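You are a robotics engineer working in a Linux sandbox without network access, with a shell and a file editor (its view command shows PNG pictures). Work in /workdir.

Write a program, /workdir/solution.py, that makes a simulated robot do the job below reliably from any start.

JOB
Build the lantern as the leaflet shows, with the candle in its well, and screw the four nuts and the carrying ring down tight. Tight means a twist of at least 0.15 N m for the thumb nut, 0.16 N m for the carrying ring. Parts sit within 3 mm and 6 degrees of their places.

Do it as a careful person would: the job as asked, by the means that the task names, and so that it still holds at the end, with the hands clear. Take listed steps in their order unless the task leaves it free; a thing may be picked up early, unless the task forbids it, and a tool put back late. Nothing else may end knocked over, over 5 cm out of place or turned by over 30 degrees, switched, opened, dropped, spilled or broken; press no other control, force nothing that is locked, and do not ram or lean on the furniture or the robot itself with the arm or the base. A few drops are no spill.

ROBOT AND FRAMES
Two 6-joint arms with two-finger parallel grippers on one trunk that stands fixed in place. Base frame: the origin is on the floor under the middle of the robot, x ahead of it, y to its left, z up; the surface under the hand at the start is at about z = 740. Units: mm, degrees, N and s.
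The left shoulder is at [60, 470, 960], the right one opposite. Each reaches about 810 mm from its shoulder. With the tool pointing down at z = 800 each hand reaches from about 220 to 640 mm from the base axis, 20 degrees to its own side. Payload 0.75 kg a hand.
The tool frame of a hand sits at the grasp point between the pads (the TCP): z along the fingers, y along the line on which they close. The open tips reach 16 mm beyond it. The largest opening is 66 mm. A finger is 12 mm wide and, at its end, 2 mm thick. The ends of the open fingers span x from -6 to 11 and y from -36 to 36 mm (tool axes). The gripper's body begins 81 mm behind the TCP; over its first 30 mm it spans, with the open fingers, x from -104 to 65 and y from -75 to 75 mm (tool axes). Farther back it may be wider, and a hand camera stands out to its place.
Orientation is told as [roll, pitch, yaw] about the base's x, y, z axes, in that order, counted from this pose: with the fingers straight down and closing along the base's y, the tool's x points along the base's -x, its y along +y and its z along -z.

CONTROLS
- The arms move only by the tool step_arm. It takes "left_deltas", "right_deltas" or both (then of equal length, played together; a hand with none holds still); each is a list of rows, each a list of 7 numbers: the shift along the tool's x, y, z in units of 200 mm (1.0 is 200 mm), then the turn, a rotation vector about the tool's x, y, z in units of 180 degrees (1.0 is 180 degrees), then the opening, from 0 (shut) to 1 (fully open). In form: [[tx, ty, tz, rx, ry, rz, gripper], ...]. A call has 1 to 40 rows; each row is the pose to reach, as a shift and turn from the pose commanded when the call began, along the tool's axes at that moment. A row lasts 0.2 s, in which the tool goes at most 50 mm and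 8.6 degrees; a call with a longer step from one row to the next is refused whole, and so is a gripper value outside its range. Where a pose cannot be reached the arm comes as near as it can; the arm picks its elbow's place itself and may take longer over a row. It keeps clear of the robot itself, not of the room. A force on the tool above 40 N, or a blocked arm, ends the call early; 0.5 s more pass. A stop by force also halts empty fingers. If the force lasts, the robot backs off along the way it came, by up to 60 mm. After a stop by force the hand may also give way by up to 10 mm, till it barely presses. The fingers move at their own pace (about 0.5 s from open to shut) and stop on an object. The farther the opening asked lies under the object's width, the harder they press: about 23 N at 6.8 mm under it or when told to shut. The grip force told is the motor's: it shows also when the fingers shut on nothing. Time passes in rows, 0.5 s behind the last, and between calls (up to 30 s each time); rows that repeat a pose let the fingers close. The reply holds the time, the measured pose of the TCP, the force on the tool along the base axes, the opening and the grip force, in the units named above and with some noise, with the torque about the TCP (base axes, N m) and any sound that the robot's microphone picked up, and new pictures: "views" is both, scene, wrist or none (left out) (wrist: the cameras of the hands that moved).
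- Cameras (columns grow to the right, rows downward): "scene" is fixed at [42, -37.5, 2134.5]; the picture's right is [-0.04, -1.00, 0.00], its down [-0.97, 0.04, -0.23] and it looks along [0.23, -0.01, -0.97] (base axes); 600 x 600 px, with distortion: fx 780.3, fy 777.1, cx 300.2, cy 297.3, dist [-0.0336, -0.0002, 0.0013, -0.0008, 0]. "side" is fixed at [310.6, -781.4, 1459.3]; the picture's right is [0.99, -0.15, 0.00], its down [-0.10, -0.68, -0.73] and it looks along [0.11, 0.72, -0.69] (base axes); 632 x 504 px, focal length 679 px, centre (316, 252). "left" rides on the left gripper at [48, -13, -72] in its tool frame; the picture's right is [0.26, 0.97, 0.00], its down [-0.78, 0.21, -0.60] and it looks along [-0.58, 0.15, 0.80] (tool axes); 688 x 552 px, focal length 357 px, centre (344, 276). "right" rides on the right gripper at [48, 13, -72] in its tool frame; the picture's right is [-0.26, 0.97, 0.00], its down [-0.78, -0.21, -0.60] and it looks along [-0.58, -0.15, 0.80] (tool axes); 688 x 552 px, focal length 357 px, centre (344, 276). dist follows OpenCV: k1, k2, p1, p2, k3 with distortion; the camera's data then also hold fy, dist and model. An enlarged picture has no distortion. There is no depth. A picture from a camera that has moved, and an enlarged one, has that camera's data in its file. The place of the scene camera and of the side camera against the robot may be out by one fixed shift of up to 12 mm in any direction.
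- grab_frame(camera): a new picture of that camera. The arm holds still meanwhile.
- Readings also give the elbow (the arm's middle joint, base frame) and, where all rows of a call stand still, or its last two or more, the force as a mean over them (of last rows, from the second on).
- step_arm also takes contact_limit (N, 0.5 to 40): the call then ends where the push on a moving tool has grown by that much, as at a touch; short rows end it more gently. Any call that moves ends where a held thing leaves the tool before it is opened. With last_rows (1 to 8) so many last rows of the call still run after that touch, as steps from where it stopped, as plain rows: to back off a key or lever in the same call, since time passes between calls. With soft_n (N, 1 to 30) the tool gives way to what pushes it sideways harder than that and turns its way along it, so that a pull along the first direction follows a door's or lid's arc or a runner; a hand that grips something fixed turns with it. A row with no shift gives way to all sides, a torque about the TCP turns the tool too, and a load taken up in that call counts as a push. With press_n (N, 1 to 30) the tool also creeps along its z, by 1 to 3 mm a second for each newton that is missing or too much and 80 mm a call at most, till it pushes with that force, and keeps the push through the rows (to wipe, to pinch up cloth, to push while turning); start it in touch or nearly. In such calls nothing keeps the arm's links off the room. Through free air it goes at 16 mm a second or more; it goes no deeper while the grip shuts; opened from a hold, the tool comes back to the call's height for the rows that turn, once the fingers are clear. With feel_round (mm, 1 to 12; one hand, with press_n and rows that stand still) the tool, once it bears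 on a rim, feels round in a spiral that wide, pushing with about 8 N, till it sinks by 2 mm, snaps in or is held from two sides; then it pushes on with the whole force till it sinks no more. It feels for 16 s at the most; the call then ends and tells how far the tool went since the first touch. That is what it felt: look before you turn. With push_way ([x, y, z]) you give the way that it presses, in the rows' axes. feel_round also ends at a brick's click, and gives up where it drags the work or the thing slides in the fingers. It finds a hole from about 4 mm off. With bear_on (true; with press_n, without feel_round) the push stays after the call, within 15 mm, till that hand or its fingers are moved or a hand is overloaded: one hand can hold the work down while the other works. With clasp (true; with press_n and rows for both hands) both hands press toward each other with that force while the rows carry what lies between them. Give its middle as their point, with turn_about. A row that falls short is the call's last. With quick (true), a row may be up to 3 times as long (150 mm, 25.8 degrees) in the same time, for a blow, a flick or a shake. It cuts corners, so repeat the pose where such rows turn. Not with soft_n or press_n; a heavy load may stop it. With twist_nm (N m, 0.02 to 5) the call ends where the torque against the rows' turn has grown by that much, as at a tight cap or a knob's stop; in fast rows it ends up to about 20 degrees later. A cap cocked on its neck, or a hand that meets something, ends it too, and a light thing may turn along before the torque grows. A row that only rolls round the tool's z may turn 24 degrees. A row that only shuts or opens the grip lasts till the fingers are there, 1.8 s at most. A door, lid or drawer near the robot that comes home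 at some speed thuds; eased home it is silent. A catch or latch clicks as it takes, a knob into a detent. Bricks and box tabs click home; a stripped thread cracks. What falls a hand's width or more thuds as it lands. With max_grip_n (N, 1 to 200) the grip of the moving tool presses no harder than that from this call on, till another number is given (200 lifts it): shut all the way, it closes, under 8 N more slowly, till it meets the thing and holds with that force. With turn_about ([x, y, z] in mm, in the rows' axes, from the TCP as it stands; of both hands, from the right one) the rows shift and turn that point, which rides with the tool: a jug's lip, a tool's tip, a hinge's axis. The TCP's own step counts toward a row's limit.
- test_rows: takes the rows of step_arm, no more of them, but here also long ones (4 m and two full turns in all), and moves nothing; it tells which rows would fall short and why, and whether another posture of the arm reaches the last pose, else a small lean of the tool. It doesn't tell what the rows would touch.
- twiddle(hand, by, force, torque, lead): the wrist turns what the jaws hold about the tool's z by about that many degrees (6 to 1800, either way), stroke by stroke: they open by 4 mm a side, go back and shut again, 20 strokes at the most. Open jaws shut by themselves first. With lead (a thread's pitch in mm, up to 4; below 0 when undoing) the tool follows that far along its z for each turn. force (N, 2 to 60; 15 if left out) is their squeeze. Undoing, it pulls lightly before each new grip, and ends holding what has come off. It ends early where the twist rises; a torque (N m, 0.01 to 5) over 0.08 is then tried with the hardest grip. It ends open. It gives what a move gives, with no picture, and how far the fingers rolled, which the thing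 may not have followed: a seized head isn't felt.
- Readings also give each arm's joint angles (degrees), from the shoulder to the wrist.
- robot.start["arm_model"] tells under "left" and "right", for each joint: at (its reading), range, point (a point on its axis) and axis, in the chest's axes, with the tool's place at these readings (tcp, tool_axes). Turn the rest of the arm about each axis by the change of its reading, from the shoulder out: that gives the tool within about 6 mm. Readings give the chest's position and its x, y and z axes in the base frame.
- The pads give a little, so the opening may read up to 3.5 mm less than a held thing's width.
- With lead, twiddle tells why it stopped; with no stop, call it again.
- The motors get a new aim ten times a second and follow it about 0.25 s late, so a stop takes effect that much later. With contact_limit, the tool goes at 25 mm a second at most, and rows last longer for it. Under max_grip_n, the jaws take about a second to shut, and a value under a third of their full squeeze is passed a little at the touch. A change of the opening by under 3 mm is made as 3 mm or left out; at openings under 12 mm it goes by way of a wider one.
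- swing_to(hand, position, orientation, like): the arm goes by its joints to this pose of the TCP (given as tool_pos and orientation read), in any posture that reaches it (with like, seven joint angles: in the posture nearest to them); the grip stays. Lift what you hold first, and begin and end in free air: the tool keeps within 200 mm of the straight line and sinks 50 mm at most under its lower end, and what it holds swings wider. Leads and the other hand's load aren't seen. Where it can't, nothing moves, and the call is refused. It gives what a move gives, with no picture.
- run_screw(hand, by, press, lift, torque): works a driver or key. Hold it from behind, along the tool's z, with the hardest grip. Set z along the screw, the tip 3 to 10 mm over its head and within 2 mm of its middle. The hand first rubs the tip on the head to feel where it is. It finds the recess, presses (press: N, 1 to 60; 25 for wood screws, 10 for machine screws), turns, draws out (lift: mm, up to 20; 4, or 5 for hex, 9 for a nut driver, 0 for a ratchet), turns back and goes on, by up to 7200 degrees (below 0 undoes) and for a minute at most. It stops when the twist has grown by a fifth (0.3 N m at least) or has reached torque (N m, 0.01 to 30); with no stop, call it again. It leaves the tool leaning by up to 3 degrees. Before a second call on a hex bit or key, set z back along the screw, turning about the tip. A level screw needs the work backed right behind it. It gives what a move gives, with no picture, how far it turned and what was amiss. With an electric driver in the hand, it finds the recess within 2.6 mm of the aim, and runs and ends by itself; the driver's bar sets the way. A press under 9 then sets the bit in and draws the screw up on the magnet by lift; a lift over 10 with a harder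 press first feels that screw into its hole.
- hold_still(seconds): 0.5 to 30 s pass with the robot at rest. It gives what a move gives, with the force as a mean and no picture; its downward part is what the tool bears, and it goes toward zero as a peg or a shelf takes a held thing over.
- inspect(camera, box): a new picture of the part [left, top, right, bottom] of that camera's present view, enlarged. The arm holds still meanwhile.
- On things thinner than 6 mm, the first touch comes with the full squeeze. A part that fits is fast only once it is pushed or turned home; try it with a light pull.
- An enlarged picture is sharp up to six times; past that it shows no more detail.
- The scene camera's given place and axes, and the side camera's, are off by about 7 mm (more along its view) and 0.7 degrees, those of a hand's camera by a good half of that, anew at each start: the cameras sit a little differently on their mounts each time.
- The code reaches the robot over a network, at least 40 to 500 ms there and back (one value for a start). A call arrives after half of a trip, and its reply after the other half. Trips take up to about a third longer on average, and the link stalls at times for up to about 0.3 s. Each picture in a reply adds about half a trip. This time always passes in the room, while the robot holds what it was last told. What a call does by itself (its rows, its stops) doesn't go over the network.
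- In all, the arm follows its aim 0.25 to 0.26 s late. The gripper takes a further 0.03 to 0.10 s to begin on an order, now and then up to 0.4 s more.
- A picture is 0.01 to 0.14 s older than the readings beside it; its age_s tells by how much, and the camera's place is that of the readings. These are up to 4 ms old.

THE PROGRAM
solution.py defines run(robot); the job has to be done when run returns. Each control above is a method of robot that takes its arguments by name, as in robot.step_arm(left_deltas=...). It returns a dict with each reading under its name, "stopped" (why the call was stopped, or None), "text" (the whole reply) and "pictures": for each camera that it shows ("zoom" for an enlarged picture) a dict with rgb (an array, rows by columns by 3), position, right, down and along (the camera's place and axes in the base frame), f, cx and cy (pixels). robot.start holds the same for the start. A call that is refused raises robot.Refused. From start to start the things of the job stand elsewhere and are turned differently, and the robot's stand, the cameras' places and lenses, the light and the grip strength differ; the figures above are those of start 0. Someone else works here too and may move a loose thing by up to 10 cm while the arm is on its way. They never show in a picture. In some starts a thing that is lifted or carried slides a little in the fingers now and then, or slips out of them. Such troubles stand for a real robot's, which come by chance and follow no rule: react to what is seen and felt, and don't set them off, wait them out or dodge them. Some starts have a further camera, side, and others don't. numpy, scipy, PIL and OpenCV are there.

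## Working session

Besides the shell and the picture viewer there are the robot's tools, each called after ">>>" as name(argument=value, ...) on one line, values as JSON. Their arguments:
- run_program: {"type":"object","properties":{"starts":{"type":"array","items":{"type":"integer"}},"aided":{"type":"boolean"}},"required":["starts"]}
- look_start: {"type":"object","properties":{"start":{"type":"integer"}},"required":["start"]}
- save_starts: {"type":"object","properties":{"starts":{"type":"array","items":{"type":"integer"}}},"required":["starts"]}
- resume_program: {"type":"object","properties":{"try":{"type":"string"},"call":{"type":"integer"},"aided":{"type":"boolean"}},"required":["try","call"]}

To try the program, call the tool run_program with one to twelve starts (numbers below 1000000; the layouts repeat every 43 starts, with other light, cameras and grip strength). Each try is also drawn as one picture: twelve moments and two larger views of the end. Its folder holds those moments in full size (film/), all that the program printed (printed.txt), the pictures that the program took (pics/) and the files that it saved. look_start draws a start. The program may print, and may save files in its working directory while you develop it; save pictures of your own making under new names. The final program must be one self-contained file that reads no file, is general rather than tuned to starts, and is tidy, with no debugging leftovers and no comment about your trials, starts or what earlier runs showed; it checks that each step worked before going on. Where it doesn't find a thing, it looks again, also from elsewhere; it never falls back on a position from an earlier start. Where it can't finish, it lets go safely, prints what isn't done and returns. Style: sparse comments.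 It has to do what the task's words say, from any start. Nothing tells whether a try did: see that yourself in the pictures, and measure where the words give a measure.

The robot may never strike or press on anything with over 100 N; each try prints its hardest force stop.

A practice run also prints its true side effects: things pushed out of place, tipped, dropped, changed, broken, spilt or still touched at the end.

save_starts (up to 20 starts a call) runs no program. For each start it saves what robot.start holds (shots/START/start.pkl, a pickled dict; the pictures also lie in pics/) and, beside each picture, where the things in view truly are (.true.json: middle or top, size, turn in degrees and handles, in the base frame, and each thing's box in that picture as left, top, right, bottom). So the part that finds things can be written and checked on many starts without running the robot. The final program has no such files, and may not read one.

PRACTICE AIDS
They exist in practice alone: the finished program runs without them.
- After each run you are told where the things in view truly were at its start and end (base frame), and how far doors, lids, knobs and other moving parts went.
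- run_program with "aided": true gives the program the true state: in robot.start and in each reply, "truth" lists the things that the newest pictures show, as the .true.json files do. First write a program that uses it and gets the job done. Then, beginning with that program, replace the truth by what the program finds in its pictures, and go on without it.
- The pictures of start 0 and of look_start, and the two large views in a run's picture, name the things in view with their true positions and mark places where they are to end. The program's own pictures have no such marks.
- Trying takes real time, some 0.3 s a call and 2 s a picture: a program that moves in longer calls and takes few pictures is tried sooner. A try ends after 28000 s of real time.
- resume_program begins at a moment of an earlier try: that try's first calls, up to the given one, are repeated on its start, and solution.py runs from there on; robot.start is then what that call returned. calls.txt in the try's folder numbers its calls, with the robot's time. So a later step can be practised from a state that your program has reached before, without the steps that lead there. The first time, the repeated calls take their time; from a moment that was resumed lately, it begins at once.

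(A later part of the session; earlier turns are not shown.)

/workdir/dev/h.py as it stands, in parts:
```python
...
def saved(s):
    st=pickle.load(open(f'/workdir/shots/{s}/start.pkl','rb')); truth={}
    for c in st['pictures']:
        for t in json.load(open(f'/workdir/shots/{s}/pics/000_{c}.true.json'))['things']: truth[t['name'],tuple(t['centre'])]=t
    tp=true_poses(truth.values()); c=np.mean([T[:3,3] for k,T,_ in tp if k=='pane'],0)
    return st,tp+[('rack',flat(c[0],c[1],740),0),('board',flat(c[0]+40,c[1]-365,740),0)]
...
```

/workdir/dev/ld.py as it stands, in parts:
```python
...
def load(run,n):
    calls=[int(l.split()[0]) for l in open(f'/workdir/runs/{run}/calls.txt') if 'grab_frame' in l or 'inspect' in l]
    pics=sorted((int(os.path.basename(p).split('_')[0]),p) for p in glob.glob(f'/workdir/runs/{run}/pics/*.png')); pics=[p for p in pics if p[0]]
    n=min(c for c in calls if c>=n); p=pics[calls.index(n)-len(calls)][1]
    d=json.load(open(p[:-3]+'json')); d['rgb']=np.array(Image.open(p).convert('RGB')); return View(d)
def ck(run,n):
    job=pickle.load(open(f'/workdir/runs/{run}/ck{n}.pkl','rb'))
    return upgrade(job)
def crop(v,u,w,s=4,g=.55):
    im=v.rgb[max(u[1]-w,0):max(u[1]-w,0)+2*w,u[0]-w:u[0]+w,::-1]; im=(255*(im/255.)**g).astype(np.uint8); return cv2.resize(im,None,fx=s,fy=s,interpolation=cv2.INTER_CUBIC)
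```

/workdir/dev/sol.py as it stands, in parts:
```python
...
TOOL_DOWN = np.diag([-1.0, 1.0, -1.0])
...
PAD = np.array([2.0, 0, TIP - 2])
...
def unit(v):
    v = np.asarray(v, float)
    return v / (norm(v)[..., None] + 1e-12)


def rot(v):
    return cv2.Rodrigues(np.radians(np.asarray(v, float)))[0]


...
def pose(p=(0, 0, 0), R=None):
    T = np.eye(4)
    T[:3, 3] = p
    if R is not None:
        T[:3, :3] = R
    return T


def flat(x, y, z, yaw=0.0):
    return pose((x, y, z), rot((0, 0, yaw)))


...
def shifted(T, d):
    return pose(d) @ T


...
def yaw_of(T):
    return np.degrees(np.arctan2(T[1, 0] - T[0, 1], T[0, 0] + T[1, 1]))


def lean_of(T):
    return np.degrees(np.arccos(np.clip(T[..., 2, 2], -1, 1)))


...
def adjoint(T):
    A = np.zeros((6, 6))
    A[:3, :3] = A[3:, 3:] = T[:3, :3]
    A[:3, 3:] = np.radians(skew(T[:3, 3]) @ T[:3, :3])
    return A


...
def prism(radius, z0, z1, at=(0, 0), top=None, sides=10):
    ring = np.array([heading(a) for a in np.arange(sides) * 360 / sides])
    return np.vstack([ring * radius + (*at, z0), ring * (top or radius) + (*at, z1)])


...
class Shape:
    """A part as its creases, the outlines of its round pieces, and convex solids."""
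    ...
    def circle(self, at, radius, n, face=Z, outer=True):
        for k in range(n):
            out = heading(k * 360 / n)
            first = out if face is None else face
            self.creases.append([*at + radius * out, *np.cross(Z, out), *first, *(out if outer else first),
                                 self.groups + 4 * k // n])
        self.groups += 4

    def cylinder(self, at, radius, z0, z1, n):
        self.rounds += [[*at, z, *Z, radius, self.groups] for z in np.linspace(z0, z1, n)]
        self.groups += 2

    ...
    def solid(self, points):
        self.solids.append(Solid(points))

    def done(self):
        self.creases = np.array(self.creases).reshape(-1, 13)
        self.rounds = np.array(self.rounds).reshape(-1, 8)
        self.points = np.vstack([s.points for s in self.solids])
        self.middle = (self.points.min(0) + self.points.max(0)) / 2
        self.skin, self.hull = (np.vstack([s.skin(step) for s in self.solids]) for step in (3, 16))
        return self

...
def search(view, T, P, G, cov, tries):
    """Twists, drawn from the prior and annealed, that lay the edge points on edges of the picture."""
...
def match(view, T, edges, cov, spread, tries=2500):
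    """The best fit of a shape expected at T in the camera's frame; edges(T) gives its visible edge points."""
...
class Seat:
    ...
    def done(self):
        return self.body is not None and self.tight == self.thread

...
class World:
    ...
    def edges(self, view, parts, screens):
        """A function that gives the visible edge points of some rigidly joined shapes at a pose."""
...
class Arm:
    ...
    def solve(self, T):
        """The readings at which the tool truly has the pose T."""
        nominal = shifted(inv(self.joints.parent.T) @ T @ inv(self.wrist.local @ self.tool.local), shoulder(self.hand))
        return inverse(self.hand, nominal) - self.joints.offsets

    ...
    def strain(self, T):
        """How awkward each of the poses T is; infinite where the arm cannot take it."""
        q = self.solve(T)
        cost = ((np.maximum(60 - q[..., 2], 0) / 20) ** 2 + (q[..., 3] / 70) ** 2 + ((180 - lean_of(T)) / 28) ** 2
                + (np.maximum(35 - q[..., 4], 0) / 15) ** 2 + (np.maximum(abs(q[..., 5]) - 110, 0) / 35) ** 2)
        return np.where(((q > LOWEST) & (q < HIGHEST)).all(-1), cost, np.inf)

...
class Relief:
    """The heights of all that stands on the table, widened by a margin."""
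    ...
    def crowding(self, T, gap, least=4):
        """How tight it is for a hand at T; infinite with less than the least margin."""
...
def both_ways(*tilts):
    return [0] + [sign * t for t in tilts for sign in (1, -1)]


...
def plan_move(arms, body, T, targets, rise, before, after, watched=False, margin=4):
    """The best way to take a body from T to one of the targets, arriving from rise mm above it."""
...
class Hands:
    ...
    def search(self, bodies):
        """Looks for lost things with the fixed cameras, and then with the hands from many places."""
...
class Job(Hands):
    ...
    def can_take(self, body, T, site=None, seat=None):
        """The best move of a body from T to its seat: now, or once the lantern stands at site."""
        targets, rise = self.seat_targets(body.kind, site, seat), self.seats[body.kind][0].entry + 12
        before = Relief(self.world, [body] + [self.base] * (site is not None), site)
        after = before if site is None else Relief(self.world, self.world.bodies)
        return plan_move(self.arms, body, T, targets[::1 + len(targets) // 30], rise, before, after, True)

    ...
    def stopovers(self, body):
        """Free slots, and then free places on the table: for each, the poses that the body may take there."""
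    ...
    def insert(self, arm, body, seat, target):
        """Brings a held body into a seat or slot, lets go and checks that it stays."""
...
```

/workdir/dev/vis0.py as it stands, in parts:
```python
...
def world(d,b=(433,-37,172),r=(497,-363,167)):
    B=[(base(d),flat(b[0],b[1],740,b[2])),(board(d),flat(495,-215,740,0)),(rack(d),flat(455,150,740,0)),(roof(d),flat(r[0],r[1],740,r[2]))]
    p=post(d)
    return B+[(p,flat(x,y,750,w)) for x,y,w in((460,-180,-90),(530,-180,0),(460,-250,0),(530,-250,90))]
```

```bash
cd /workdir; cat dev/ld.py; cat > /tmp/fl.py <<'E'
import sys; sys.path.insert(0,'/workdir/dev')
from ld import *
job=ck('032_start38',1213)
b=[n for n in job.world.parts['nut'] if n.seat is None][0]
print(b.T,lean_of(b.T))
before=Relief(job.world,[b])
G=LYING_GRASPS['nut'][0]
for a in job.arms:
    picks=b.T@G.taken; s=a.strain(picks); ok=np.isfinite(s)&(lean_of(picks)>120)
    print(a.hand,ok.sum(),[(round(180-lean_of(p)),round(float(p[2,0]),1),before.crowding(p,G.opening)) for p in picks[ok]][:40])
k=0
for slot,targets in job.stopovers(b):
    onward=[job.can_take(b,T) for T in targets[:12]]
    m=plan_move(job.arms,b,b.T,targets,30,before,before)
    print(targets[0][:3,3],[o and round(o.cost) for o in onward],m and m.cost); k+=1
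    if k>3: break
E
python3 /tmp/fl.py
```

```text
import sys,re; sys.path.insert(0,'/workdir/dev')
from hj import *
from PIL import Image
def load(run,n):
    calls=[int(l.split()[0]) for l in open(f'/workdir/runs/{run}/calls.txt') if 'grab_frame' in l or 'inspect' in l]
    pics=sorted((int(os.path.basename(p).split('_')[0]),p) for p in glob.glob(f'/workdir/runs/{run}/pics/*.png')); pics=[p for p in pics if p[0]]
    n=min(c for c in calls if c>=n); p=pics[calls.index(n)-len(calls)][1]
    d=json.load(open(p[:-3]+'json')); d['rgb']=np.array(Image.open(p).convert('RGB')); return View(d)
def ck(run,n):
    job=pickle.load(open(f'/workdir/runs/{run}/ck{n}.pkl','rb'))
    return upgrade(job)
def crop(v,u,w,s=4,g=.55):
    im=v.rgb[max(u[1]-w,0):max(u[1]-w,0)+2*w,u[0]-w:u[0]+w,::-1]; im=(255*(im/255.)**g).astype(np.uint8); return cv2.resize(im,None,fx=s,fy=s,interpolation=cv2.INTER_CUBIC)
[[   1.     -0.      0.    368.33]
 [   0.     -1.     -0.01 -234.83]
 [   0.      0.01   -1.    752.94]
 [   0.      0.      0.      1.  ]] 179.3910847458635
left 0 []
right 174 [(45, -0.7, inf), (45, 0.7, inf), (32, -0.5, inf), (32, 0.5, 0.7), (60, -0.9, inf), (45, -0.7, inf), (45, 0.7, inf), (32, -0.5, inf), (32, 0.5, 0), (60, -0.9, inf), (45, -0.7, inf), (45, 0.7, inf), (32, -0.5, inf), (32, 0.5, 0), (60, -0.9, inf), (45, -0.7, inf), (45, 0.7, inf), (32, -0.5, inf), (32, 0.5, 0.7), (59, -0.9, inf), (44, -0.7, inf), (46, 0.7, inf), (31, -0.5, inf), (33, 0.5, inf), (59, -0.9, inf), (44, -0.7, inf), (46, 0.7, inf), (31, -0.5, inf), (33, 0.5, inf), (59, -0.9, inf), (44, -0.7, inf), (46, 0.7, inf), (31, -0.5, inf), (33, 0.5, inf), (44, -0.7, inf), (46, 0.7, inf), (31, -0.5, inf), (33, 0.5, inf), (45, 0.7, inf), (32, -0.5, inf)]
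[ 347.   -213.5   749.61] [11, 9, 34, 13, 35, None, None, None, 38, None, None, None] None
[ 335.   -261.5   749.61] [11, 10, 10, 35, 34, 35, 12, 11, 13, None, None, None] None
[ 299.   -237.5   749.61] [12, 10, 10, 10, 43, 44, None, 12, None, None, None, None] None
[ 359.   -309.5   749.61] [11, 10, 10, 11, 37, 43, 11, 11, 13, None, None, None] None
```

```bash
cd /workdir; cat > /tmp/cr.py <<'E'
import sys; sys.path.insert(0,'/workdir/dev')
from ld import *
ims=[]
def gold(v,k=0):
    r=v.soft; m=((r[...,0]>1.5*r[...,2])&(r[...,1]>1.35*r[...,2])&(r[...,0]<1.35*r[...,1])&(r[...,0]>40)).astype(np.uint8)
    n,l,st,c=cv2.connectedComponentsWithStats(m); o=np.argsort(-st[1:,4])+1; return c[o[k]].astype(int)
for run,n,u in(('032_start38',1224,(341,187)),('032_start38',1231,(322,220)),('032_start38',1239,None),('032_start14',1211,(287,258)),('032_start14',1196,None),('032_start14',1204,(344,232)),('032_start38',697,None),('032_start38',43,None)):
    v=load(run,n); u=gold(v) if u is None else u; print(u); ims.append(crop(v,u,45,4,.6))
cv2.imwrite('view/a.png',np.vstack([np.hstack(ims[:4]),np.hstack(ims[4:])]))
E
python3 /tmp/cr.py
```

```text
(341, 187)
(322, 220)
[598 115]
(287, 258)
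[329 213]
(344, 232)
[ 44 255]Traceback (most recent call last):
  File "/tmp/cr.py", line 8, in <module>
    v=load(run,n); u=gold(v) if u is None else u; print(u); ims.append(crop(v,u,45,4,.6))
                                                                       ~~~~^^^^^^^^^^^^^
  File "/workdir/dev/ld.py", line 13, in crop
    im=v.rgb[max(u[1]-w,0):max(u[1]-w,0)+2*w,u[0]-w:u[0]+w,::-1]; im=(255*(im/255.)**g).astype(np.uint8); return cv2.resize(im,None,fx=s,fy=s,interpolation=cv2.INTER_CUBIC)
                                                                                                                 ~~~~~~~~~~^^^^^^^^^^^^^^^^^^^^^^^^^^^^^^^^^^^^^^^^^^^^^^^^^
cv2.error: OpenCV(4.12.0) /io/opencv/modules/imgproc/src/resize.cpp:4208: error: (-215:Assertion failed) !ssize.empty() in function 'resize'
```

View /workdir/view/a.png

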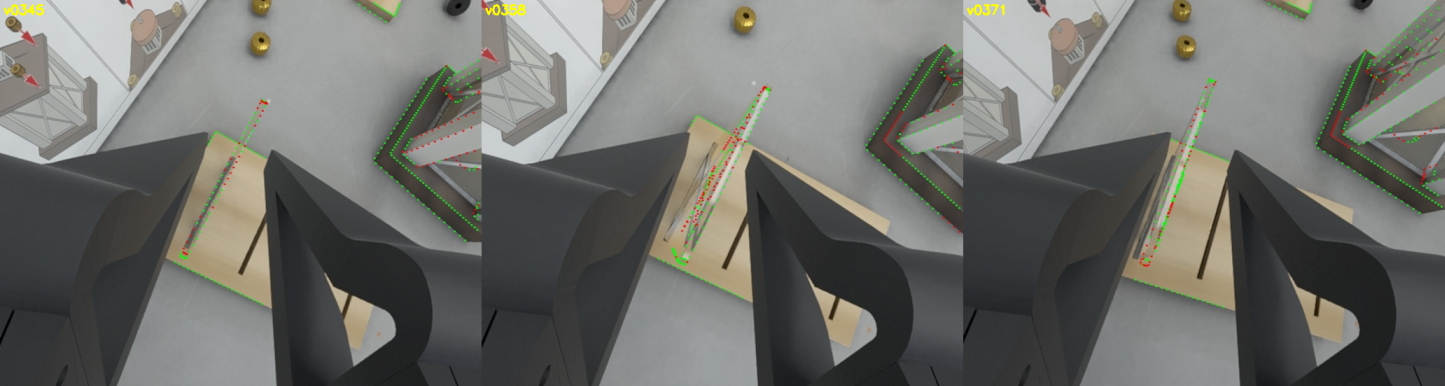

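```bash
cd /workdir; sed -i "s/('032_start38',1239,None)/('032_start38',1239,(330,250))/; s/,('032_start38',697,None),('032_start38',43,None)/,('032_start38',697,(340,190)),('032_start38',1235,(322,220))/" /tmp/cr.py; python3 /tmp/cr.py; grep -n inspect runs/032_start38/calls.txt | sed -n '1,3p;20,30p' | cut -c1-150
```

```text
(341, 187)
(322, 220)
(330, 250)
(287, 258)
[329 213]
(344, 232)
(340, 190)
(322, 220)
4:4 6.5 s inspect
5:5 7.8 s inspect
6:6 9.1 s inspect
225:225 387.9 s inspect
708:708 1170.6 s inspect
710:710 1171.4 s inspect
711:711 1171.8 s inspect
712:712 1172.2 s inspect
713:713 1172.7 s inspect
715:715 1173.4 s inspect
716:716 1173.9 s inspect
717:717 1174.2 s inspect
718:718 1174.8 s inspect
719:719 1175.2 s inspect
```

View /workdir/view/a.png

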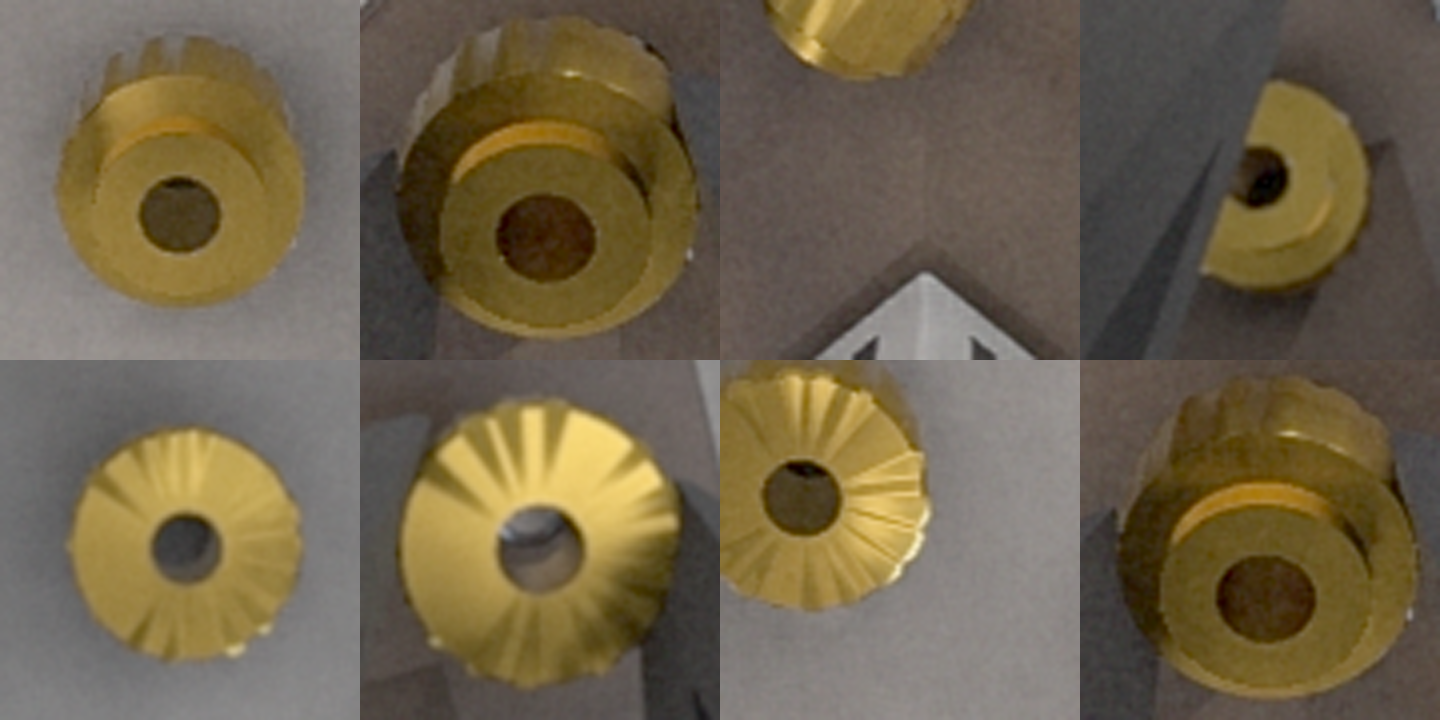

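```bash
cd /workdir; cat > /tmp/nf.py <<'E'
import sys; sys.path.insert(0,'/workdir/dev')
from ld import *
def shape(rb=7.0,zb=2.6,zr=3.0,rr=10.2):
    s = Shape()
    s.circle(13 * Z, 10.1, 24)
    s.circle(zr * Z, rr, 24, face=-Z)
    s.circle(13 * Z, 3.4, 16, outer=False)
    s.circle(0 * Z, rb, 16, face=-Z)
    s.circle(0 * Z, 3.35, 16, face=-Z, outer=False)
    s.cylinder((0, 0), 10.3, 5, 11, 3)
    s.cylinder((0, 0), rb, 0.8, 2, 2)
    s.solid(prism(10.1, zr, 13)); s.solid(prism(rb-.1, 0, zr))
    return s.done()
w=World()
def fit(v,u,sh,R,dist):
    ray=unit([*((np.array(u)-v.c)/v.f),1]); best=None
    T=pose(ray*dist,v.told[:3,:3].T@R)@pose((0,0,-6.5))
    cov=np.diag([2,2,8,4,4,.1])**2
    A=adjoint(pose((0,0,6.5))); cov=A@cov@A.T
    e=w.edges(v,[(sh,np.eye(4))],[]); f=match(v,T,e,cov,cov); return f
ims=[]
cases=(('032_start38',1224,(341,185),122),('032_start38',1231,(324,219),100),('032_start38',1235,(324,219),100),('032_start14',1196,(329,213),125),('032_start14',1204,(344,232),105),('032_start38',697,(316,176),120))
for par in ((7,2.6,3,10.2),(7,2.6,3.6,10.2),(7.2,2.6,4,10.2),(6.8,2.6,3.6,10.2)):
  sh=shape(*par); o=[]
  for run,n,u,d in cases:
    v=load(run,n); fs_=[fit(v,u,sh,R,d) for R in(np.eye(3),rot(180*X))]
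    o.append(' '.join(f'{f.hits}/{f.count}' for f in fs_))
    if par[2]==3.6 and par[0]==7:
        for f in fs_:
            im=crop(v,u,40,4,.6)
            for p,h in zip(f.uv,f.hit): cv2.circle(im,tuple(int(x) for x in (p-u+40.5)*4),2,(0,255,0) if h else (0,0,255),-1)
            ims.append(im)
  print(par,' | '.join(o))
cv2.imwrite('view/a.png',np.vstack([np.hstack(ims[0::2]),np.hstack(ims[1::2])])[::1,::1])
E
python3 /tmp/nf.py
```

```text
(7, 2.6, 3, 10.2) 38/55 70/75 | 33/55 70/75 | 35/56 69/75 | 42/46 36/56 | 34/40 33/56 | 51/55 42/74
(7, 2.6, 3.6, 10.2) 38/55 69/75 | 34/55 68/75 | 36/55 65/75 | 42/46 37/56 | 33/40 33/56 | 49/54 40/75
(7.2, 2.6, 4, 10.2) 36/55 62/75 | 30/55 60/75 | 36/55 58/75 | 40/44 36/56 | 33/40 35/56 | 50/55 35/73
(6.8, 2.6, 3.6, 10.2) 37/55 70/75 | 34/55 63/75 | 36/55 63/75 | 36/40 36/56 | 36/46 34/56 | 50/54 38/73
```

View /workdir/view/a.png

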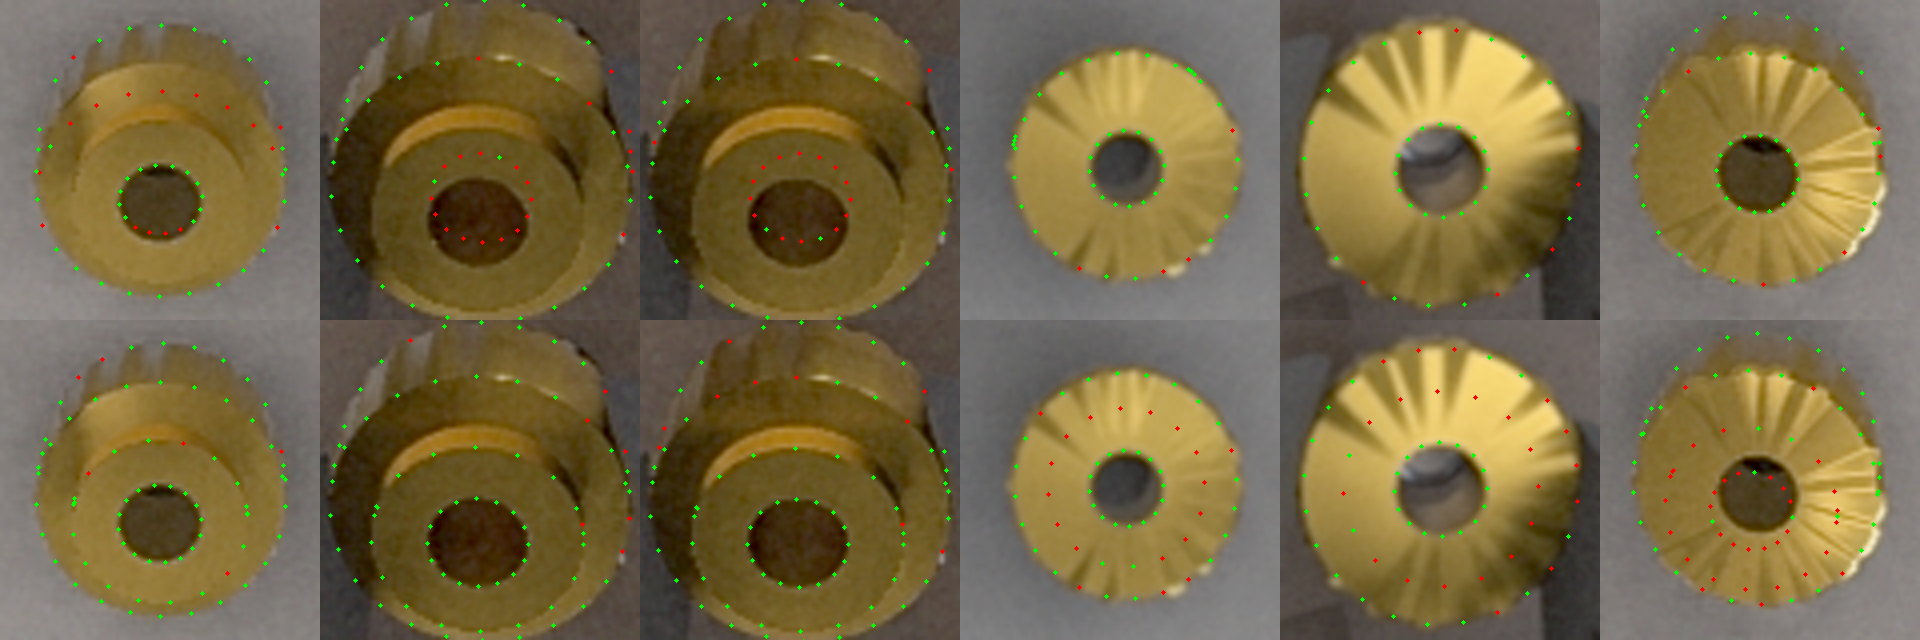

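```bash
cd /workdir; cat > /tmp/fp.py <<'E'
import sys; sys.path.insert(0,'/workdir/dev')
from ld import *
job=ck('032_start28',342)
b=[n for n in job.world.parts['pane'] if n.seat is None][0]
print(b.p,yaw_of(b.T)); R=Relief(job.world,[b]); out=[]
for a in job.arms:
  for x in(-34,-22,0,22,34):
   for z in(92,100,105):
    for tilt in both_ways(31,39,46,55,64,72,80):
     for yaw in(0,180):
      for sk in both_ways(3,6,9,12,15):
       for lean in(0,4,-4):
        G=pose(R=rot(lean*X))@flat(x,0,z,yaw+sk)@pose(R=rot(tilt*Y)@TOOL_DOWN)@pose(-PAD); T=b.T@G
        s=a.strain(T)+a.strain(shifted(T,40*Z))
        if np.isfinite(s): out.append((abs(sk),abs(lean),round(float(s),1),a.hand[0],x,z,tilt,yaw,R.crowding(T,25),np.round(a.solve(T)).tolist()))
out=[o for o in out if np.isfinite(o[8])]
for sk in(0,3,6,9,12):
  for l in(0,4):
    for o in sorted(o for o in out if o[:2]==(sk,l))[:3]: print(o)
E
python3 /tmp/fp.py; python3 - <<'E'
import pickle
st=pickle.load(open('/workdir/shots/28/start.pkl','rb')); m=st['arm_model']['left']
print([ (j['range']) for j in m['joints']] if 'joints' in m else m)
E
python3 - <<'E'
import sys; sys.path.insert(0,'/workdir/dev')
from h import *
import collections
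c=collections.defaultdict(list)
for n in range(43):
    st,tp=saved(n); c[tuple(np.round([T[:2,3] for k,T,_ in tp if k=='rack'][0]))].append(n)
for k in sorted(c): print(k,c[k])
E
```

```text
[627.45  54.17 746.01] 90.15910180816002
(0, 4, 10.6, 'l', 34, 92, 46, 0, 0, [22.0, 66.0, 33.0, 48.0, 65.0, 99.0])
(0, 4, 10.6, 'l', 34, 100, 46, 0, 0, [22.0, 65.0, 33.0, 48.0, 65.0, 99.0])
(0, 4, 10.7, 'l', 34, 105, 46, 0, 0, [22.0, 64.0, 33.0, 48.0, 65.0, 100.0])
(3, 4, 8.9, 'l', 34, 92, 46, 0, 0, [22.0, 63.0, 39.0, 49.0, 60.0, 98.0])
(3, 4, 8.9, 'l', 34, 100, 46, 0, 0, [22.0, 62.0, 39.0, 49.0, 60.0, 99.0])
(3, 4, 8.9, 'l', 34, 105, 46, 0, 0, [22.0, 61.0, 39.0, 49.0, 61.0, 99.0])
(6, 0, 11.0, 'l', 34, 100, 46, 0, 0, [22.0, 66.0, 32.0, 47.0, 64.0, 107.0])
(6, 0, 11.1, 'l', 34, 92, 55, 0, 0, [20.0, 64.0, 41.0, 61.0, 59.0, 94.0])
(6, 0, 11.2, 'l', 34, 100, 55, 0, 0, [20.0, 64.0, 41.0, 61.0, 60.0, 95.0])
(6, 4, 7.6, 'l', 34, 92, 39, 0, 0, [24.0, 62.0, 37.0, 39.0, 60.0, 108.0])
(6, 4, 7.7, 'l', 34, 100, 39, 0, 0, [24.0, 61.0, 37.0, 39.0, 61.0, 109.0])
(6, 4, 7.7, 'l', 34, 105, 39, 0, 0, [24.0, 61.0, 37.0, 39.0, 61.0, 109.0])
(9, 0, 9.0, 'l', 34, 92, 46, 0, 0, [22.0, 63.0, 38.0, 48.0, 59.0, 106.0])
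(9, 0, 9.1, 'l', 34, 100, 46, 0, 0, [22.0, 62.0, 38.0, 48.0, 59.0, 107.0])
(9, 0, 9.2, 'l', 34, 105, 46, 0, 0, [22.0, 62.0, 38.0, 48.0, 60.0, 108.0])
(9, 4, 6.6, 'l', 34, 92, 39, 0, 0, [24.0, 59.0, 42.0, 39.0, 56.0, 110.0])
(9, 4, 6.6, 'l', 34, 100, 39, 0, 0, [24.0, 59.0, 42.0, 39.0, 57.0, 110.0])
(9, 4, 6.7, 'l', 34, 105, 39, 0, 0, [24.0, 58.0, 42.0, 39.0, 57.0, 111.0])
(12, 0, 7.9, 'l', 34, 92, 46, 0, 0, [23.0, 60.0, 43.0, 49.0, 55.0, 107.0])
(12, 0, 8.0, 'l', 34, 100, 46, 0, 0, [23.0, 60.0, 43.0, 48.0, 55.0, 108.0])
(12, 0, 8.0, 'l', 34, 105, 46, 0, 0, [23.0, 59.0, 43.0, 48.0, 56.0, 108.0])
(12, 4, 5.9, 'l', 34, 92, 39, 0, 0, [25.0, 58.0, 46.0, 39.0, 52.0, 111.0])
(12, 4, 5.9, 'l', 34, 100, 39, 0, 0, [25.0, 57.0, 46.0, 39.0, 53.0, 112.0])
(12, 4, 6.0, 'l', 34, 105, 39, 0, 0, [25.0, 56.0, 46.0, 39.0, 54.0, 112.0])
{'at': [53.89, 25.45, 0.0, 64.9, 0.04, 90.58, 53.54], 'range': [[-175.0, 175.0], [-104.0, 70.0], [0.0, 0.0], [2.0, 178.0], [-175.0, 175.0], [-105.0, 126.0], [-175.0, 175.0]], 'point': [[60.0, 470.0, -48.1], [60.0, 470.0, 0.0], [60.0, 470.0, 0.0], [167.7, 322.4, 245.3], [285.5, 160.9, 244.1], [344.5, 80.1, 243.5], [343.4, 81.4, 138.8]], 'axis': [[0.0, 0.0, -1.0], [0.8079, 0.5894, 0.0], [0.0, 0.0, 0.0], [0.8079, 0.5894, 0.0], [-0.5894, 0.8079, 0.0061], [0.8079, 0.5894, -0.0006], [0.0101, -0.0127, 0.9999]], 'slides': [False, False, False, False, False, False, False], 'tcp': [342.5, 82.6, 43.8], 'tool_axes': [[-0.9999, 0.0052, 0.0094], [0.0053, 0.9999, 0.0127], [-0.0093, 0.0127, -0.9999]]}
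(np.float64(405.0), np.float64(100.0)) [18]
(np.float64(405.0), np.float64(150.0)) [5]
(np.float64(405.0), np.float64(250.0)) [39]
(np.float64(455.0), np.float64(-50.0)) [10]
(np.float64(455.0), np.float64(50.0)) [23, 40]
(np.float64(455.0), np.float64(100.0)) [13, 19]
(np.float64(455.0), np.float64(150.0)) [0, 1, 2, 3, 11, 12, 20, 22, 24, 25, 26, 30, 32, 33, 34, 36, 37, 38]
(np.float64(455.0), np.float64(200.0)) [16, 42]
(np.float64(455.0), np.float64(250.0)) [9, 27]
(np.float64(505.0), np.float64(100.0)) [29]
(np.float64(505.0), np.float64(150.0)) [17, 31]
(np.float64(505.0), np.float64(200.0)) [4, 6, 8, 15, 21, 35]
(np.float64(505.0), np.float64(250.0)) [14]
(np.float64(555.0), np.float64(50.0)) [28]
(np.float64(555.0), np.float64(200.0)) [41]
(np.float64(555.0), np.float64(250.0)) [7]
```

```bash
cd /workdir; W=200 dev/lg 032_start38 69 94 -s | cut -c1-200 | grep -v "^>" ; W=200 dev/lg 032_start7 170 200;  W=200 dev/lg 032_start38 160 226
```

```text
#69  L 3r [-5.1,-2.3,-39,0.8,-1,-0.1,34.5] -> t120.0 [376.5,298.4,788.2] [2.8,-0.9,11.5] F[-0.3,0.1,-2.3] M[-0.05,-0.06,0.02] gap 35.0 g0.0
LOOK l v70 nut:0.78/55 | at [370.5,295.8,746.5] y30 true [375,298,746] z740.0 y106 t0
#71  L 17r [-77,-246.9,-126.2,14,17.6,-73.4,27.5] -> t124.7 [501.3,65.8,913.9] [-1.3,17.9,85.1] F[-5,3.2,-0.7] M[0.1,0.09,-0.05] gap 28.0 g0.1
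LOOK l v72 base:0.94/210 | at [475.2,-12.9,818.5] y27 true [483,-8,819] z740.0 y-62 t0
#73  R 28r [-92.7,676.6,134.4,-18.3,27.6,73.3,27.5] -> t131.4 [459.1,-80.9,914.1] [2.7,21.7,-93.5] F[0,0.1,1.8] M[-0.06,0.09,0.02] gap 27.6 g0.0
LOOK r v74 roof:1.00/25 base:0.90/210 | at [475.4,-13.1,818.6] y27 true [483,-8,819] z740.0 y-62 t0
LOOK l v75 base:0.93/216 | at [475,-12.9,818.6] y27 true [483,-8,819] z740.0 y-62 t0
#76  L 4r [-15.1,-1.9,38.2,0.5,0.5,0.6,27.5] -> t133.8 [506.9,63.2,877.8] [-2.7,18.9,84.4] F[0.6,-0.4,0.7] M[0.1,0.04,-0.04] gap 28.0 g0.0
#77  L 2r [5.2,2.3,-10.4,0.6,0.5,0.4,27.5] -> t134.9 [502.9,65.9,869] [-1.8,18.4,84.8] F[5.3,-4.3,-0.6] M[0.06,0.04,0] gap 28.0 g0.0
#78  L 2r [2.4,0.1,-4.6,0.1,0.1,0.3,27.5] -> t135.9 [502.3,64.9,871.1] [-2.1,18.4,84.5] F[3.6,-3.4,-1.4] M[-0.03,-0.01,0.06] gap 28.0 g0.1
#79  L 2r [-1.2,-3.2,-4.2,0.3,0.2,-0.3,27.5] -> t137.1 [503.2,66.6,874.6] [-2.1,18.5,84.4] F[3,-3.1,-1.6] M[0.08,0.04,0.01] gap 28.0 g0.0
#80  R 2r [3.6,5.6,-7.2,-0.5,0.6,-0.1,27.5] -> t138.2 [457,-79.8,877.1] [3.1,22.6,-93.5] F[-2.3,-1.6,-0.8] M[0.04,-0.08,-0.02] gap 27.6 g0.0
#81  R 2r [5,-0.4,-3.5,-0.5,0.1,-0.3,27.5] -> t139.3 [456.8,-78.4,878.4] [3.2,22.5,-93.4] F[-1.2,-1.1,-0.9] M[0.01,-0.06,-0.01] gap 27.6 g0.1
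#82  R 2r [3.6,2.4,-4.8,-0.8,0.6,-0.6,27.5] -> t140.4 [457.4,-78.5,879.2] [3.6,22.5,-93] F[0.3,-0.3,-1.7] M[0.01,0.04,-0.03] gap 27.6 g0.0
#83  L 2r [0,0,0,0,0,0,0] -> t141.7 [503.4,66.5,876.5] [-2.2,18.6,84.3] F[1.41,-1.37,-0.34] M[0.03,-0.07,0.01] gap 5.2 g22.9
#84  R 2r [0,0,0,0,0,0,0] -> t142.9 [458.3,-77.9,880.1] [3.9,22.3,-92.9] F[-0.81,-1.16,-0.19] M[0.04,0.03,-0.05] gap 5.2 g23.4
#85  L 35r [42.4,128.5,-14.9,-16.3,-0.3,39,0] -> t150.1 [372.1,65.5,911.2] [-1.8,17.8,63.7] F[-2.9,3.2,-2.7] M[-0.03,-0.14,0.04] gap 5.2 g23.1
! right hand out of reach,approached as far as the arm can: row 32 (row 32: joint 6 at its end (1 is at the shoulder); short by 4.0 mm and 1.0 degrees)
#86  L 6r [-11.2,1.9,37,-0.3,0.3,0,0] -> t152.1 [375.1,62.1,878.9] [-2,18.7,63.4] F[1.1,0.3,0.1] M[0.05,0.1,0.01] gap 5.2 g22.9
#87  L 3r [-11.9,11.3,-12,8.6,-0,-19,0] -> t153.3 [362.1,71.3,877.2] [-3.1,19.8,82.3] F[1.7,-7.9,0.6] M[0,0.1,0] gap 5.2 g23.2
#88  L 2r [0,0,0,0,0,0,27.5] -> t154.6 [370,79.6,876.6] [-3.4,19.2,83.2] F[2.09,-3.27,-0.74] M[-0.04,-0.03,0.01] gap 27.3 g0.1
#89  R 40r [14.5,45,-1.8,5.9,2.6,-58.6,0] -> t155.5 [275.5,-53.9,888.7] [0.1,26.5,-115.1] F[-1.7,-1.1,-1] M[0.07,-0.06,0.04] gap 5.2 g22.9
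! right hand out of reach,approached as far as the arm can: row 1 (row 1: joint 6 at its end (1 is at the shoulder); short by 1.0 mm and 4.0 degrees)
#90  R 5r [-3.7,5,-1.3,0.3,0.7,37.7,0] -> t156.4 [276.9,-55.3,888.2] [-1.5,26.3,-117.2] F[-1.1,-1,-1.7] M[-0.03,-0.14,0.03] gap 5.2 g22.4
! right hand out of reach,approached as far as the arm can: row 1 (row 1: joint 6 at its end (1 is at the shoulder); short by 1.0 mm and 6.0 degrees)
#91  R 2r [0,0,0,0,0,0,27.5] -> t157.7 [277.8,-55.8,888.1] [-2,26.3,-117.9] F[-0.68,-0.58,-0.16] M[0,-0.01,0.06] gap 27.3 g0.0
#92  L 6r [2.2,7.9,-56.5,9.2,0.1,-19.4,27.5] -> t159.6 [359.2,101.4,923.7] [-5.1,20.1,104.1] F[-0.5,-1.1,-2.5] M[-0.07,-0.05,-0.02] gap 27.3 g0.2
! right hand out of reach,approached as far as the arm can: row 6 (row 6: joint 6 at its end (1 is at the shoulder); short by 12.0 mm and 1.0 degrees)
LOOK l v93 base:0.91/288 | at [316.2,-4,818.5] y9 true [323,-1,819] z740.0 y-81 t0
LOOK r v94 base:0.94/248(s22) | at [316.1,-4.6,818.5] y9 true [323,-1,819] z740.0 y-81 t0
CHECKPOINT 94 t159.6 prep
PLAN post right cost 2.1 tilt 0/0 camz 0.00 w22 spot [0,0,78] to [373,-47,759]
170 LOOK r v171 roof:0.99/100 board:1.00/64 post:0.90/80 | at [562.4,-153.9,828.2] y0 true [565,-149,828] z768.0 y1 t0
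172 LOOK r v173 roof:0.99/108 board:1.00/48 post:0.94/84 | at [562.3,-153.9,828.4] y0 true [565,-149,828] z768.0 y1 t0
174 LOOK r v175 roof:0.96/114 board:1.00/46 post:0.92/90 | at [562,-154.2,828.3] y0 true [565,-149,828] z768.0 y0 t0
176 LOOK r v177 roof:0.98/124 board:1.00/45 post:0.92/89 | at [561.8,-154.2,828.5] y0 true [564,-150,828] z768.0 y0 t1
178 LOOK r v179 roof:0.96/135 board:1.00/44 post:0.91/89 | at [561.4,-154,828.5] y0 true [564,-149,828] z768.0 y0 t1
180 LOOK r v181 roof:0.95/136 board:1.00/43 post:0.94/89 | at [561.1,-154.1,828.5] y-0 true [564,-149,828] z768.0 y0 t1
182 LOOK r v183 roof:0.98/137 board:1.00/44 post:0.93/90 | at [561.3,-154,828.6] y-0 true [564,-149,828] z768.0 y0 t1
184 LOOK r v185 roof:0.96/140 board:1.00/42 post:0.97/89 | at [561.5,-153.5,828.5] y0 true [564,-149,828] z768.0 y1 t1
186 LOOK r v187 roof:0.98/141 board:1.00/43 post:0.91/89 | at [561.6,-153.9,828.6] y0 true [564,-149,828] z768.0 y0 t1
188 LOOK r v189 roof:0.96/141 board:1.00/43 post:0.91/88 | at [561.7,-153.9,828.5] y-0 true [564,-149,828] z768.0 y0 t1
190 LOOK r v191 roof:0.95/141 board:1.00/43 post:0.94/89 | at [561.6,-153.9,828.6] y0 true [564,-149,828] z768.0 y0 t1
192 LOOK r v193 roof:0.97/142 board:1.00/41 post:0.96/90 | at [561.2,-153.9,828.6] y-0 true [564,-149,828] z768.0 y0 t2
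194 LOOK r v195 roof:0.97/144 board:1.00/42 post:0.93/90 | at [561.4,-153.5,828.6] y0 true [564,-149,828] z768.0 y0 t1
194 TROUBLE the post did not go home
194 > recover
194 > free_hands
194 > put_back right post
196 > set_down right post 
197 LOOK r v198 post:0.94/89 | at [395.6,-231.1,825.6] y-180 true [399,-227,825] z765.0 y-180 t0
163 LOOK r v164 base+:0.95/205 post:0.96/54 | miss [3.9,0.9,145.2,0.4,-0.4,-0.2] true [360,53,964] z904.0 y-173 t0 B[319,-3,819] y-83 t0
163 > enter right post post
167 LOOK r v168 base+:0.96/204 post:0.91/57 | miss [3.8,0.4,138.7,0.7,0.5,-0.1] true [358,53,957] z897.0 y-173 t1 B[319,-3,819] y-83 t0
169 LOOK r v170 base+:0.96/208 post:0.89/56 | miss [6.5,4.6,154.7,1,0.4,0.1] true [357,49,973] z913.0 y-173 t1 B[319,-3,819] y-83 t0
174 LOOK r v175 base+:0.94/201 post:0.87/63 | miss [2.1,-0.4,138.4,0.7,1.8,0.3] true [359,53,957] z896.0 y-173 t2 B[320,-3,819] y-83 t0
176 LOOK r v177 base+:0.96/201 post:0.89/63 | miss [3.5,2,151.3,1.1,1.7,0.5] true [358,51,970] z909.0 y-173 t2 B[320,-3,819] y-83 t0
179 LOOK r v180 base+:0.99/203 post:0.85/61 | miss [3.8,0.2,138.9,0.2,0.3,-0.3] true [359,53,957] z897.0 y-173 t1 B[320,-3,819] y-83 t0
181 LOOK r v182 base+:0.97/200 post:0.84/64 | miss [3.6,0.6,138.9,0.5,0.3,-0.6] true [359,53,957] z897.0 y-173 t1 B[320,-3,819] y-83 t0
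183 LOOK r v184 base+:0.98/204 post:0.89/64 | miss [5.2,3.8,150.4,1.1,0.3,-0.3] true [358,50,968] z908.0 y-173 t1 B[320,-3,819] y-83 t0
188 LOOK r v189 base+:0.99/201 post:0.85/62 | miss [5.9,-1.6,139,-0.1,-0,0.3] true [357,54,957] z897.0 y-173 t0 B[320,-3,819] y-83 t0
190 LOOK r v191 base+:0.95/203 post:0.85/62 | miss [7.7,0.1,154.1,-0.3,0,0.3] true [355,52,972] z912.0 y-173 t0 B[320,-3,819] y-83 t0
195 LOOK r v196 base+:0.96/199 post:0.92/63 | miss [2.5,-0.4,139,0.2,0.4,-0.3] true [359,54,957] z897.0 y-173 t0 B[320,-3,819] y-83 t0
197 LOOK r v198 base+:0.97/197 post:0.84/63 | miss [4.2,-0.2,147.8,-0.4,0.1,-0.7] true [359,52,966] z906.0 y-173 t0 B[320,-3,819] y-83 t0
202 LOOK r v203 base+:0.95/211 post:0.84/61 | miss [4.3,0.7,138.4,0.1,1,-0.1] true [358,52,957] z897.0 y-173 t2 B[320,-3,819] y-83 t0
204 LOOK r v205 base+:0.94/212 post:0.92/63 | miss [3.2,-0.4,138.6,0.3,0.4,0.4] true [359,53,957] z897.0 y-172 t1 B[320,-3,819] y-83 t0
206 LOOK r v207 base+:0.95/213 post:0.91/64 | miss [3.9,0.4,138.7,0.1,0.2,-0] true [359,52,957] z897.0 y-173 t1 B[320,-3,819] y-83 t0
208 LOOK r v209 base+:0.96/208 post:0.91/64 | miss [4.8,2.3,154,0.1,0.5,-0.2] true [358,50,972] z912.0 y-173 t1 B[320,-3,819] y-83 t0
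212 LOOK r v213 base+:0.93/214 post:0.71/69 | miss [0,1.2,129.2,0.5,2.7,0.1] true [361,52,948] z887.0 y-173 t3 B[320,-3,819] y-83 t0
212 > lower right post post 
214 LOOK r v215 base+:0.94/150 post:0.76/59 | miss [-0,-0.2,12,-0.3,-0.3,-0.4] true [363,51,830] z770.0 y-174 t1 B[320,-4,819] y-83 t0
216 LOOK r v217 base+:0.91/155(s19) post:0.82/49 | miss [-0.8,-0.4,0.7,-0.4,0.2,2.2] true [362,48,819] z759.0 y-172 t0 B[317,-7,819] y-84 t0
220 LOOK r v221 base+:0.91/333 post:0.87/53 | miss [-2.6,-1.4,1.1,-0.7,1.1,1.4] true [362,48,819] z759.0 y-172 t0
220 TROUBLE the post does not sit in its place
220 > recover
220 > free_hands
223 > install post
223 > search 
223 PLAN post left cost 1.4 tilt 1/0 camz 0.00 w22 spot [0,0,62] to [356,45,759]
226 LOOK l v227 base+:0.91/150 post:0.93/113 | miss [-0.5,-0.3,1.1,-0.2,0.5,1.6] true [362,48,819] z759.0 y-172 t0
226 CHECKPOINT 227 t395.1 post
226 > install post
226 > search 
226 PLAN post right cost 1.4 tilt 0/0 camz 0.00 w22 spot [0,0,62] to [265,-64,759]
```

```bash
cd /workdir; W=200 dev/lg 032_start7 150 175 -s | cut -c1-200 | grep -v "^>" ; cat > /tmp/cor.py <<'E'
import glob,re,numpy as np,collections
pairs=collections.defaultdict(list); cnt=collections.defaultdict(list)
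for f in glob.glob('/workdir/runs/0[23][1267]_*/log.txt'):
    if '021' in f or '022_' in f: continue
    cur=None
    for l in open(f):
        s=l.strip()
        if s.startswith('> ') or 'CHECKPOINT' in s or 'TROUBLE' in s:
            if cur:
                cnt[kind].append(n)
                for a,b in zip(cur,cur[1:]): pairs[kind].append((*a,*b))
            cur=None
            if s.startswith('> enter'): cur=[]; kind=s.split()[3]; n=0; new=False
        elif cur is not None:
            m=re.match(r'#\d+ \[\d+\] [LR] +(\d+)r',s)
            if m and int(m.group(1))>=14: new=True; n+=1
            m=re.search(r'miss \[([^\]]*)\]',s)
            if m and new: cur.append([float(x) for x in m.group(1).split(',')][:2]); new=False
for k,p in pairs.items():
    p=np.array(p); a,b=p[:,:2],p[:,2:]
    print(k,len(p),'slope',(a*b).sum()/(a*a).sum(),'rms',np.sqrt((a*a).sum(1).mean()),np.bincount(cnt[k]))
for k in cnt: print(k,np.bincount(cnt[k]))
E
python3 /tmp/cor.py
```

```text
#150  R 1r [-1.3,-0.2,-0.3,0.1,-0.2,0.2,0] -> t322.3 [361.1,157.2,860.7] [2.6,44.7,-124.9] F[1.4,6.3,1.2] M[-0.07,0.14,0.02] gap 21.3 g33.0
#151  R 2r [0,0,0,0,0,0,32] -> t323.8 [359.6,157.3,859.6] [2.5,44.4,-124.3] F[0.84,2.77,0.32] M[0,0,0] gap 32.3 g0.1
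#152  R 4r [43.2,-1.2,-41,0.3,1,0.2,32] -> t325.5 [359.3,155.9,898.4] [2.9,43.9,-124.2] F[0.6,-0.5,-0.9] M[0.08,-0.04,0.07] gap 32.3 g0.1
LOOK r v153 base+:0.94/208 post:0.99/75 | miss [-0.8,-0.5,-0.2,-0.3,0.5,-0.2] true [381,158,819] z759.0 y-130 t0
CHECKPOINT 153 t325.5 post
PLAN post right cost 6.9 tilt 39/39 camz 0.63 w22 spot [0,0,78] to [557,-154,750]
#154  R 14r [-44.7,340.3,-2.5,-35.8,-4.2,37.4,40] -> t330.9 [615.9,-68.1,905.2] [0.9,42.5,-177.8] F[0.9,0.8,0.9] M[-0.06,-0.01,-0.05] gap 40.3 g0.1
LOOK r v155 roof:0.96/77 post:0.97/58 | at [627.9,-84.7,809.9] y-0 true [630,-80,810] z750.0 y0 t0
#156  R 5r [-42.4,-3.9,40.9,0.3,-0.1,-1.2,40] -> t333.6 [611.2,-67,844.3] [1.6,42.3,-176.4] F[0,-0.5,1.6] M[-0.05,0.05,-0.03] gap 40.3 g0.1
#157  R 3r [4.2,3.1,3.5,-0.3,0.4,-0.1,40] -> t335.1 [612.9,-67.7,840] [2.4,42.2,-175.4] F[-4.7,-4.2,0.5] M[0,0.05,-0.04] gap 40.3 g0.1
#158  R 2r [0.8,0.6,-0.1,-0.2,0.1,0.7,40] -> t336.4 [613.7,-67.8,840.4] [1.7,42.5,-176.4] F[-3.3,-3.2,-0.2] M[0.04,-0.03,0.03] gap 40.3 g0.0
#159  R 2r [0,0,0,0,0,0,0] -> t337.9 [613.7,-67.9,840.6] [1.6,42.4,-176.8] F[-3.34,-3.36,0.6] M[0.08,-0.04,0] gap 21.1 g32.5
#160  R 4r [34,-1,-36.4,0.4,0.8,0.9,0] -> t339.6 [612.9,-67.7,866.6] [2.3,41.8,-176.3] F[0.4,-0.9,-2.2] M[0.04,-0.07,0.03] gap 21.1 g32.6
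#161  R 13r [-63.1,68.4,-43.7,0.7,-1.5,-1.5,0] -> t343.2 [543.5,-135.8,883.9] [0.6,42.5,-176.4] F[0,-0.1,1] M[-0.07,0.01,-0.02] gap 21.1 g32.9
LOOK r v162 roof:0.98/151 board:1.00/64 post:0.93/59 | at [558.6,-155.4,855] y-0 true [562,-151,855] z794.0 y-1 t2
#163  R 2r [-6.3,-3.1,6.3,-0.5,-0.5,-0.7,0] -> t345.4 [542.3,-136.4,872.5] [1.8,41.8,-175.3] F[-2.3,-2.6,0.7] M[0.03,0.04,-0.06] gap 21.1 g33.2
#164  R 2r [-1.1,0,1.5,-0.2,-0.1,0.3,0] -> t346.7 [541.9,-137.4,869.3] [2.3,41.4,-175.5] F[-3,-2.6,-0.8] M[0.03,-0.04,0.04] gap 21.1 g33.1
#165  R 2r [2.7,0.1,0.2,0.5,0.4,-0.3,0] -> t348.0 [541.8,-136.4,869.2] [2.3,41.4,-175.1] F[-2.7,-2.9,0.3] M[-0.04,0.04,-0.03] gap 21.1 g33.3
#166  R 16r [-13.5,4.4,9.7,-0.6,-1.2,0.1,0] -> t352.1 [541.6,-137.2,858.7] [2,41.2,-175.2] F[-0.7,0.2,0.8] M[0.01,-0.06,0.02] gap 21.1 g33.1
LOOK r v167 roof:1.00/105 board:1.00/69 post:0.92/59 | at [556.5,-157.4,830] y-0 true [560,-153,830] z769.0 y0 t1
#168  R {'contact_limit': 14} 3r [-3.2,-7.8,7.2,1.2,0.8,-0.1,0] -> t354.6 [545.6,-134.4,856.5] [2,42.2,-174.6] F[-2.1,-2,5.7] M[-0.17,0.07,-0.09] gap 21.1 g32.5
LOOK r v169 roof:0.99/97 board:1.00/67 post:0.90/71 | at [562.2,-153.9,828.1] y-0 true [565,-149,828] z768.0 y0 t1
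#170  R {'contact_limit': 14} 2r [-6.3,1.5,0.4,1,1.1,-0.3,0] -> t356.8 [545.1,-133.1,855.4] [0.3,44.1,-174.6] F[0.3,-0.1,9.3] M[-0.15,0.07,-0.11] gap 21.1 g33.4
LOOK r v171 roof:0.99/100 board:1.00/64 post:0.90/80 | at [562.4,-153.9,828.2] y0 true [565,-149,828] z768.0 y1 t0
#172  R {'contact_limit': 14} 2r [-1.5,-0.7,-0.1,0.3,1.7,0.1,0] -> t358.9 [544,-132.7,854.6] [0,45.8,-174.7] F[0.7,1.3,10.3] M[-0.16,0.02,-0.12] gap 21.1 g32.9
LOOK r v173 roof:0.99/108 board:1.00/48 post:0.94/84 | at [562.3,-153.9,828.4] y0 true [565,-149,828] z768.0 y1 t0
#174  R {'contact_limit': 14} 2r [-1.5,1,0.1,-0.2,1.4,-0.1,0] -> t361.1 [542.8,-132.3,853.7] [-0.3,47.3,-175] F[1.3,1.5,10.2] M[-0.1,0.05,-0.07] gap 21.1 g32.7
LOOK r v175 roof:0.96/114 board:1.00/46 post:0.92/90 | at [562,-154.2,828.3] y0 true [565,-149,828] z768.0 y0 t0
pane 29 slope 0.02841987716359574 rms 3.5145019758041163 [ 0 74 13  3  0  0  0  0  0  0  0  1]
nut 75 slope 0.49080075570411263 rms 3.028971222489026 [ 0 65 21 13  3  2  0  2  1  0  0  1]
post 44 slope 0.36137931034482756 rms 2.8703024864352473 [ 0 68 16  6  2  1  0  1]
cowl 1 slope 0.28008298755186717 rms 2.195449840010015 [ 0 26  1]
ring 37 slope 0.48070112787548724 rms 3.0136177415013825 [ 0 15  3  0  0  1  0  0  1  0  0  0  1  1]
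roof 9 slope 0.45102222222222227 rms 2.5 [ 0 18  1  0  0  2]
post [ 0 68 16  6  2  1  0  1]
candle [ 0 23]
pane [ 0 74 13  3  0  0  0  0  0  0  0  1]
roof [ 0 18  1  0  0  2]
cowl [ 0 26  1]
nut [ 0 65 21 13  3  2  0  2  1  0  0  1]
ring [ 0 15  3  0  0  1  0  0  1  0  0  0  1  1]
```

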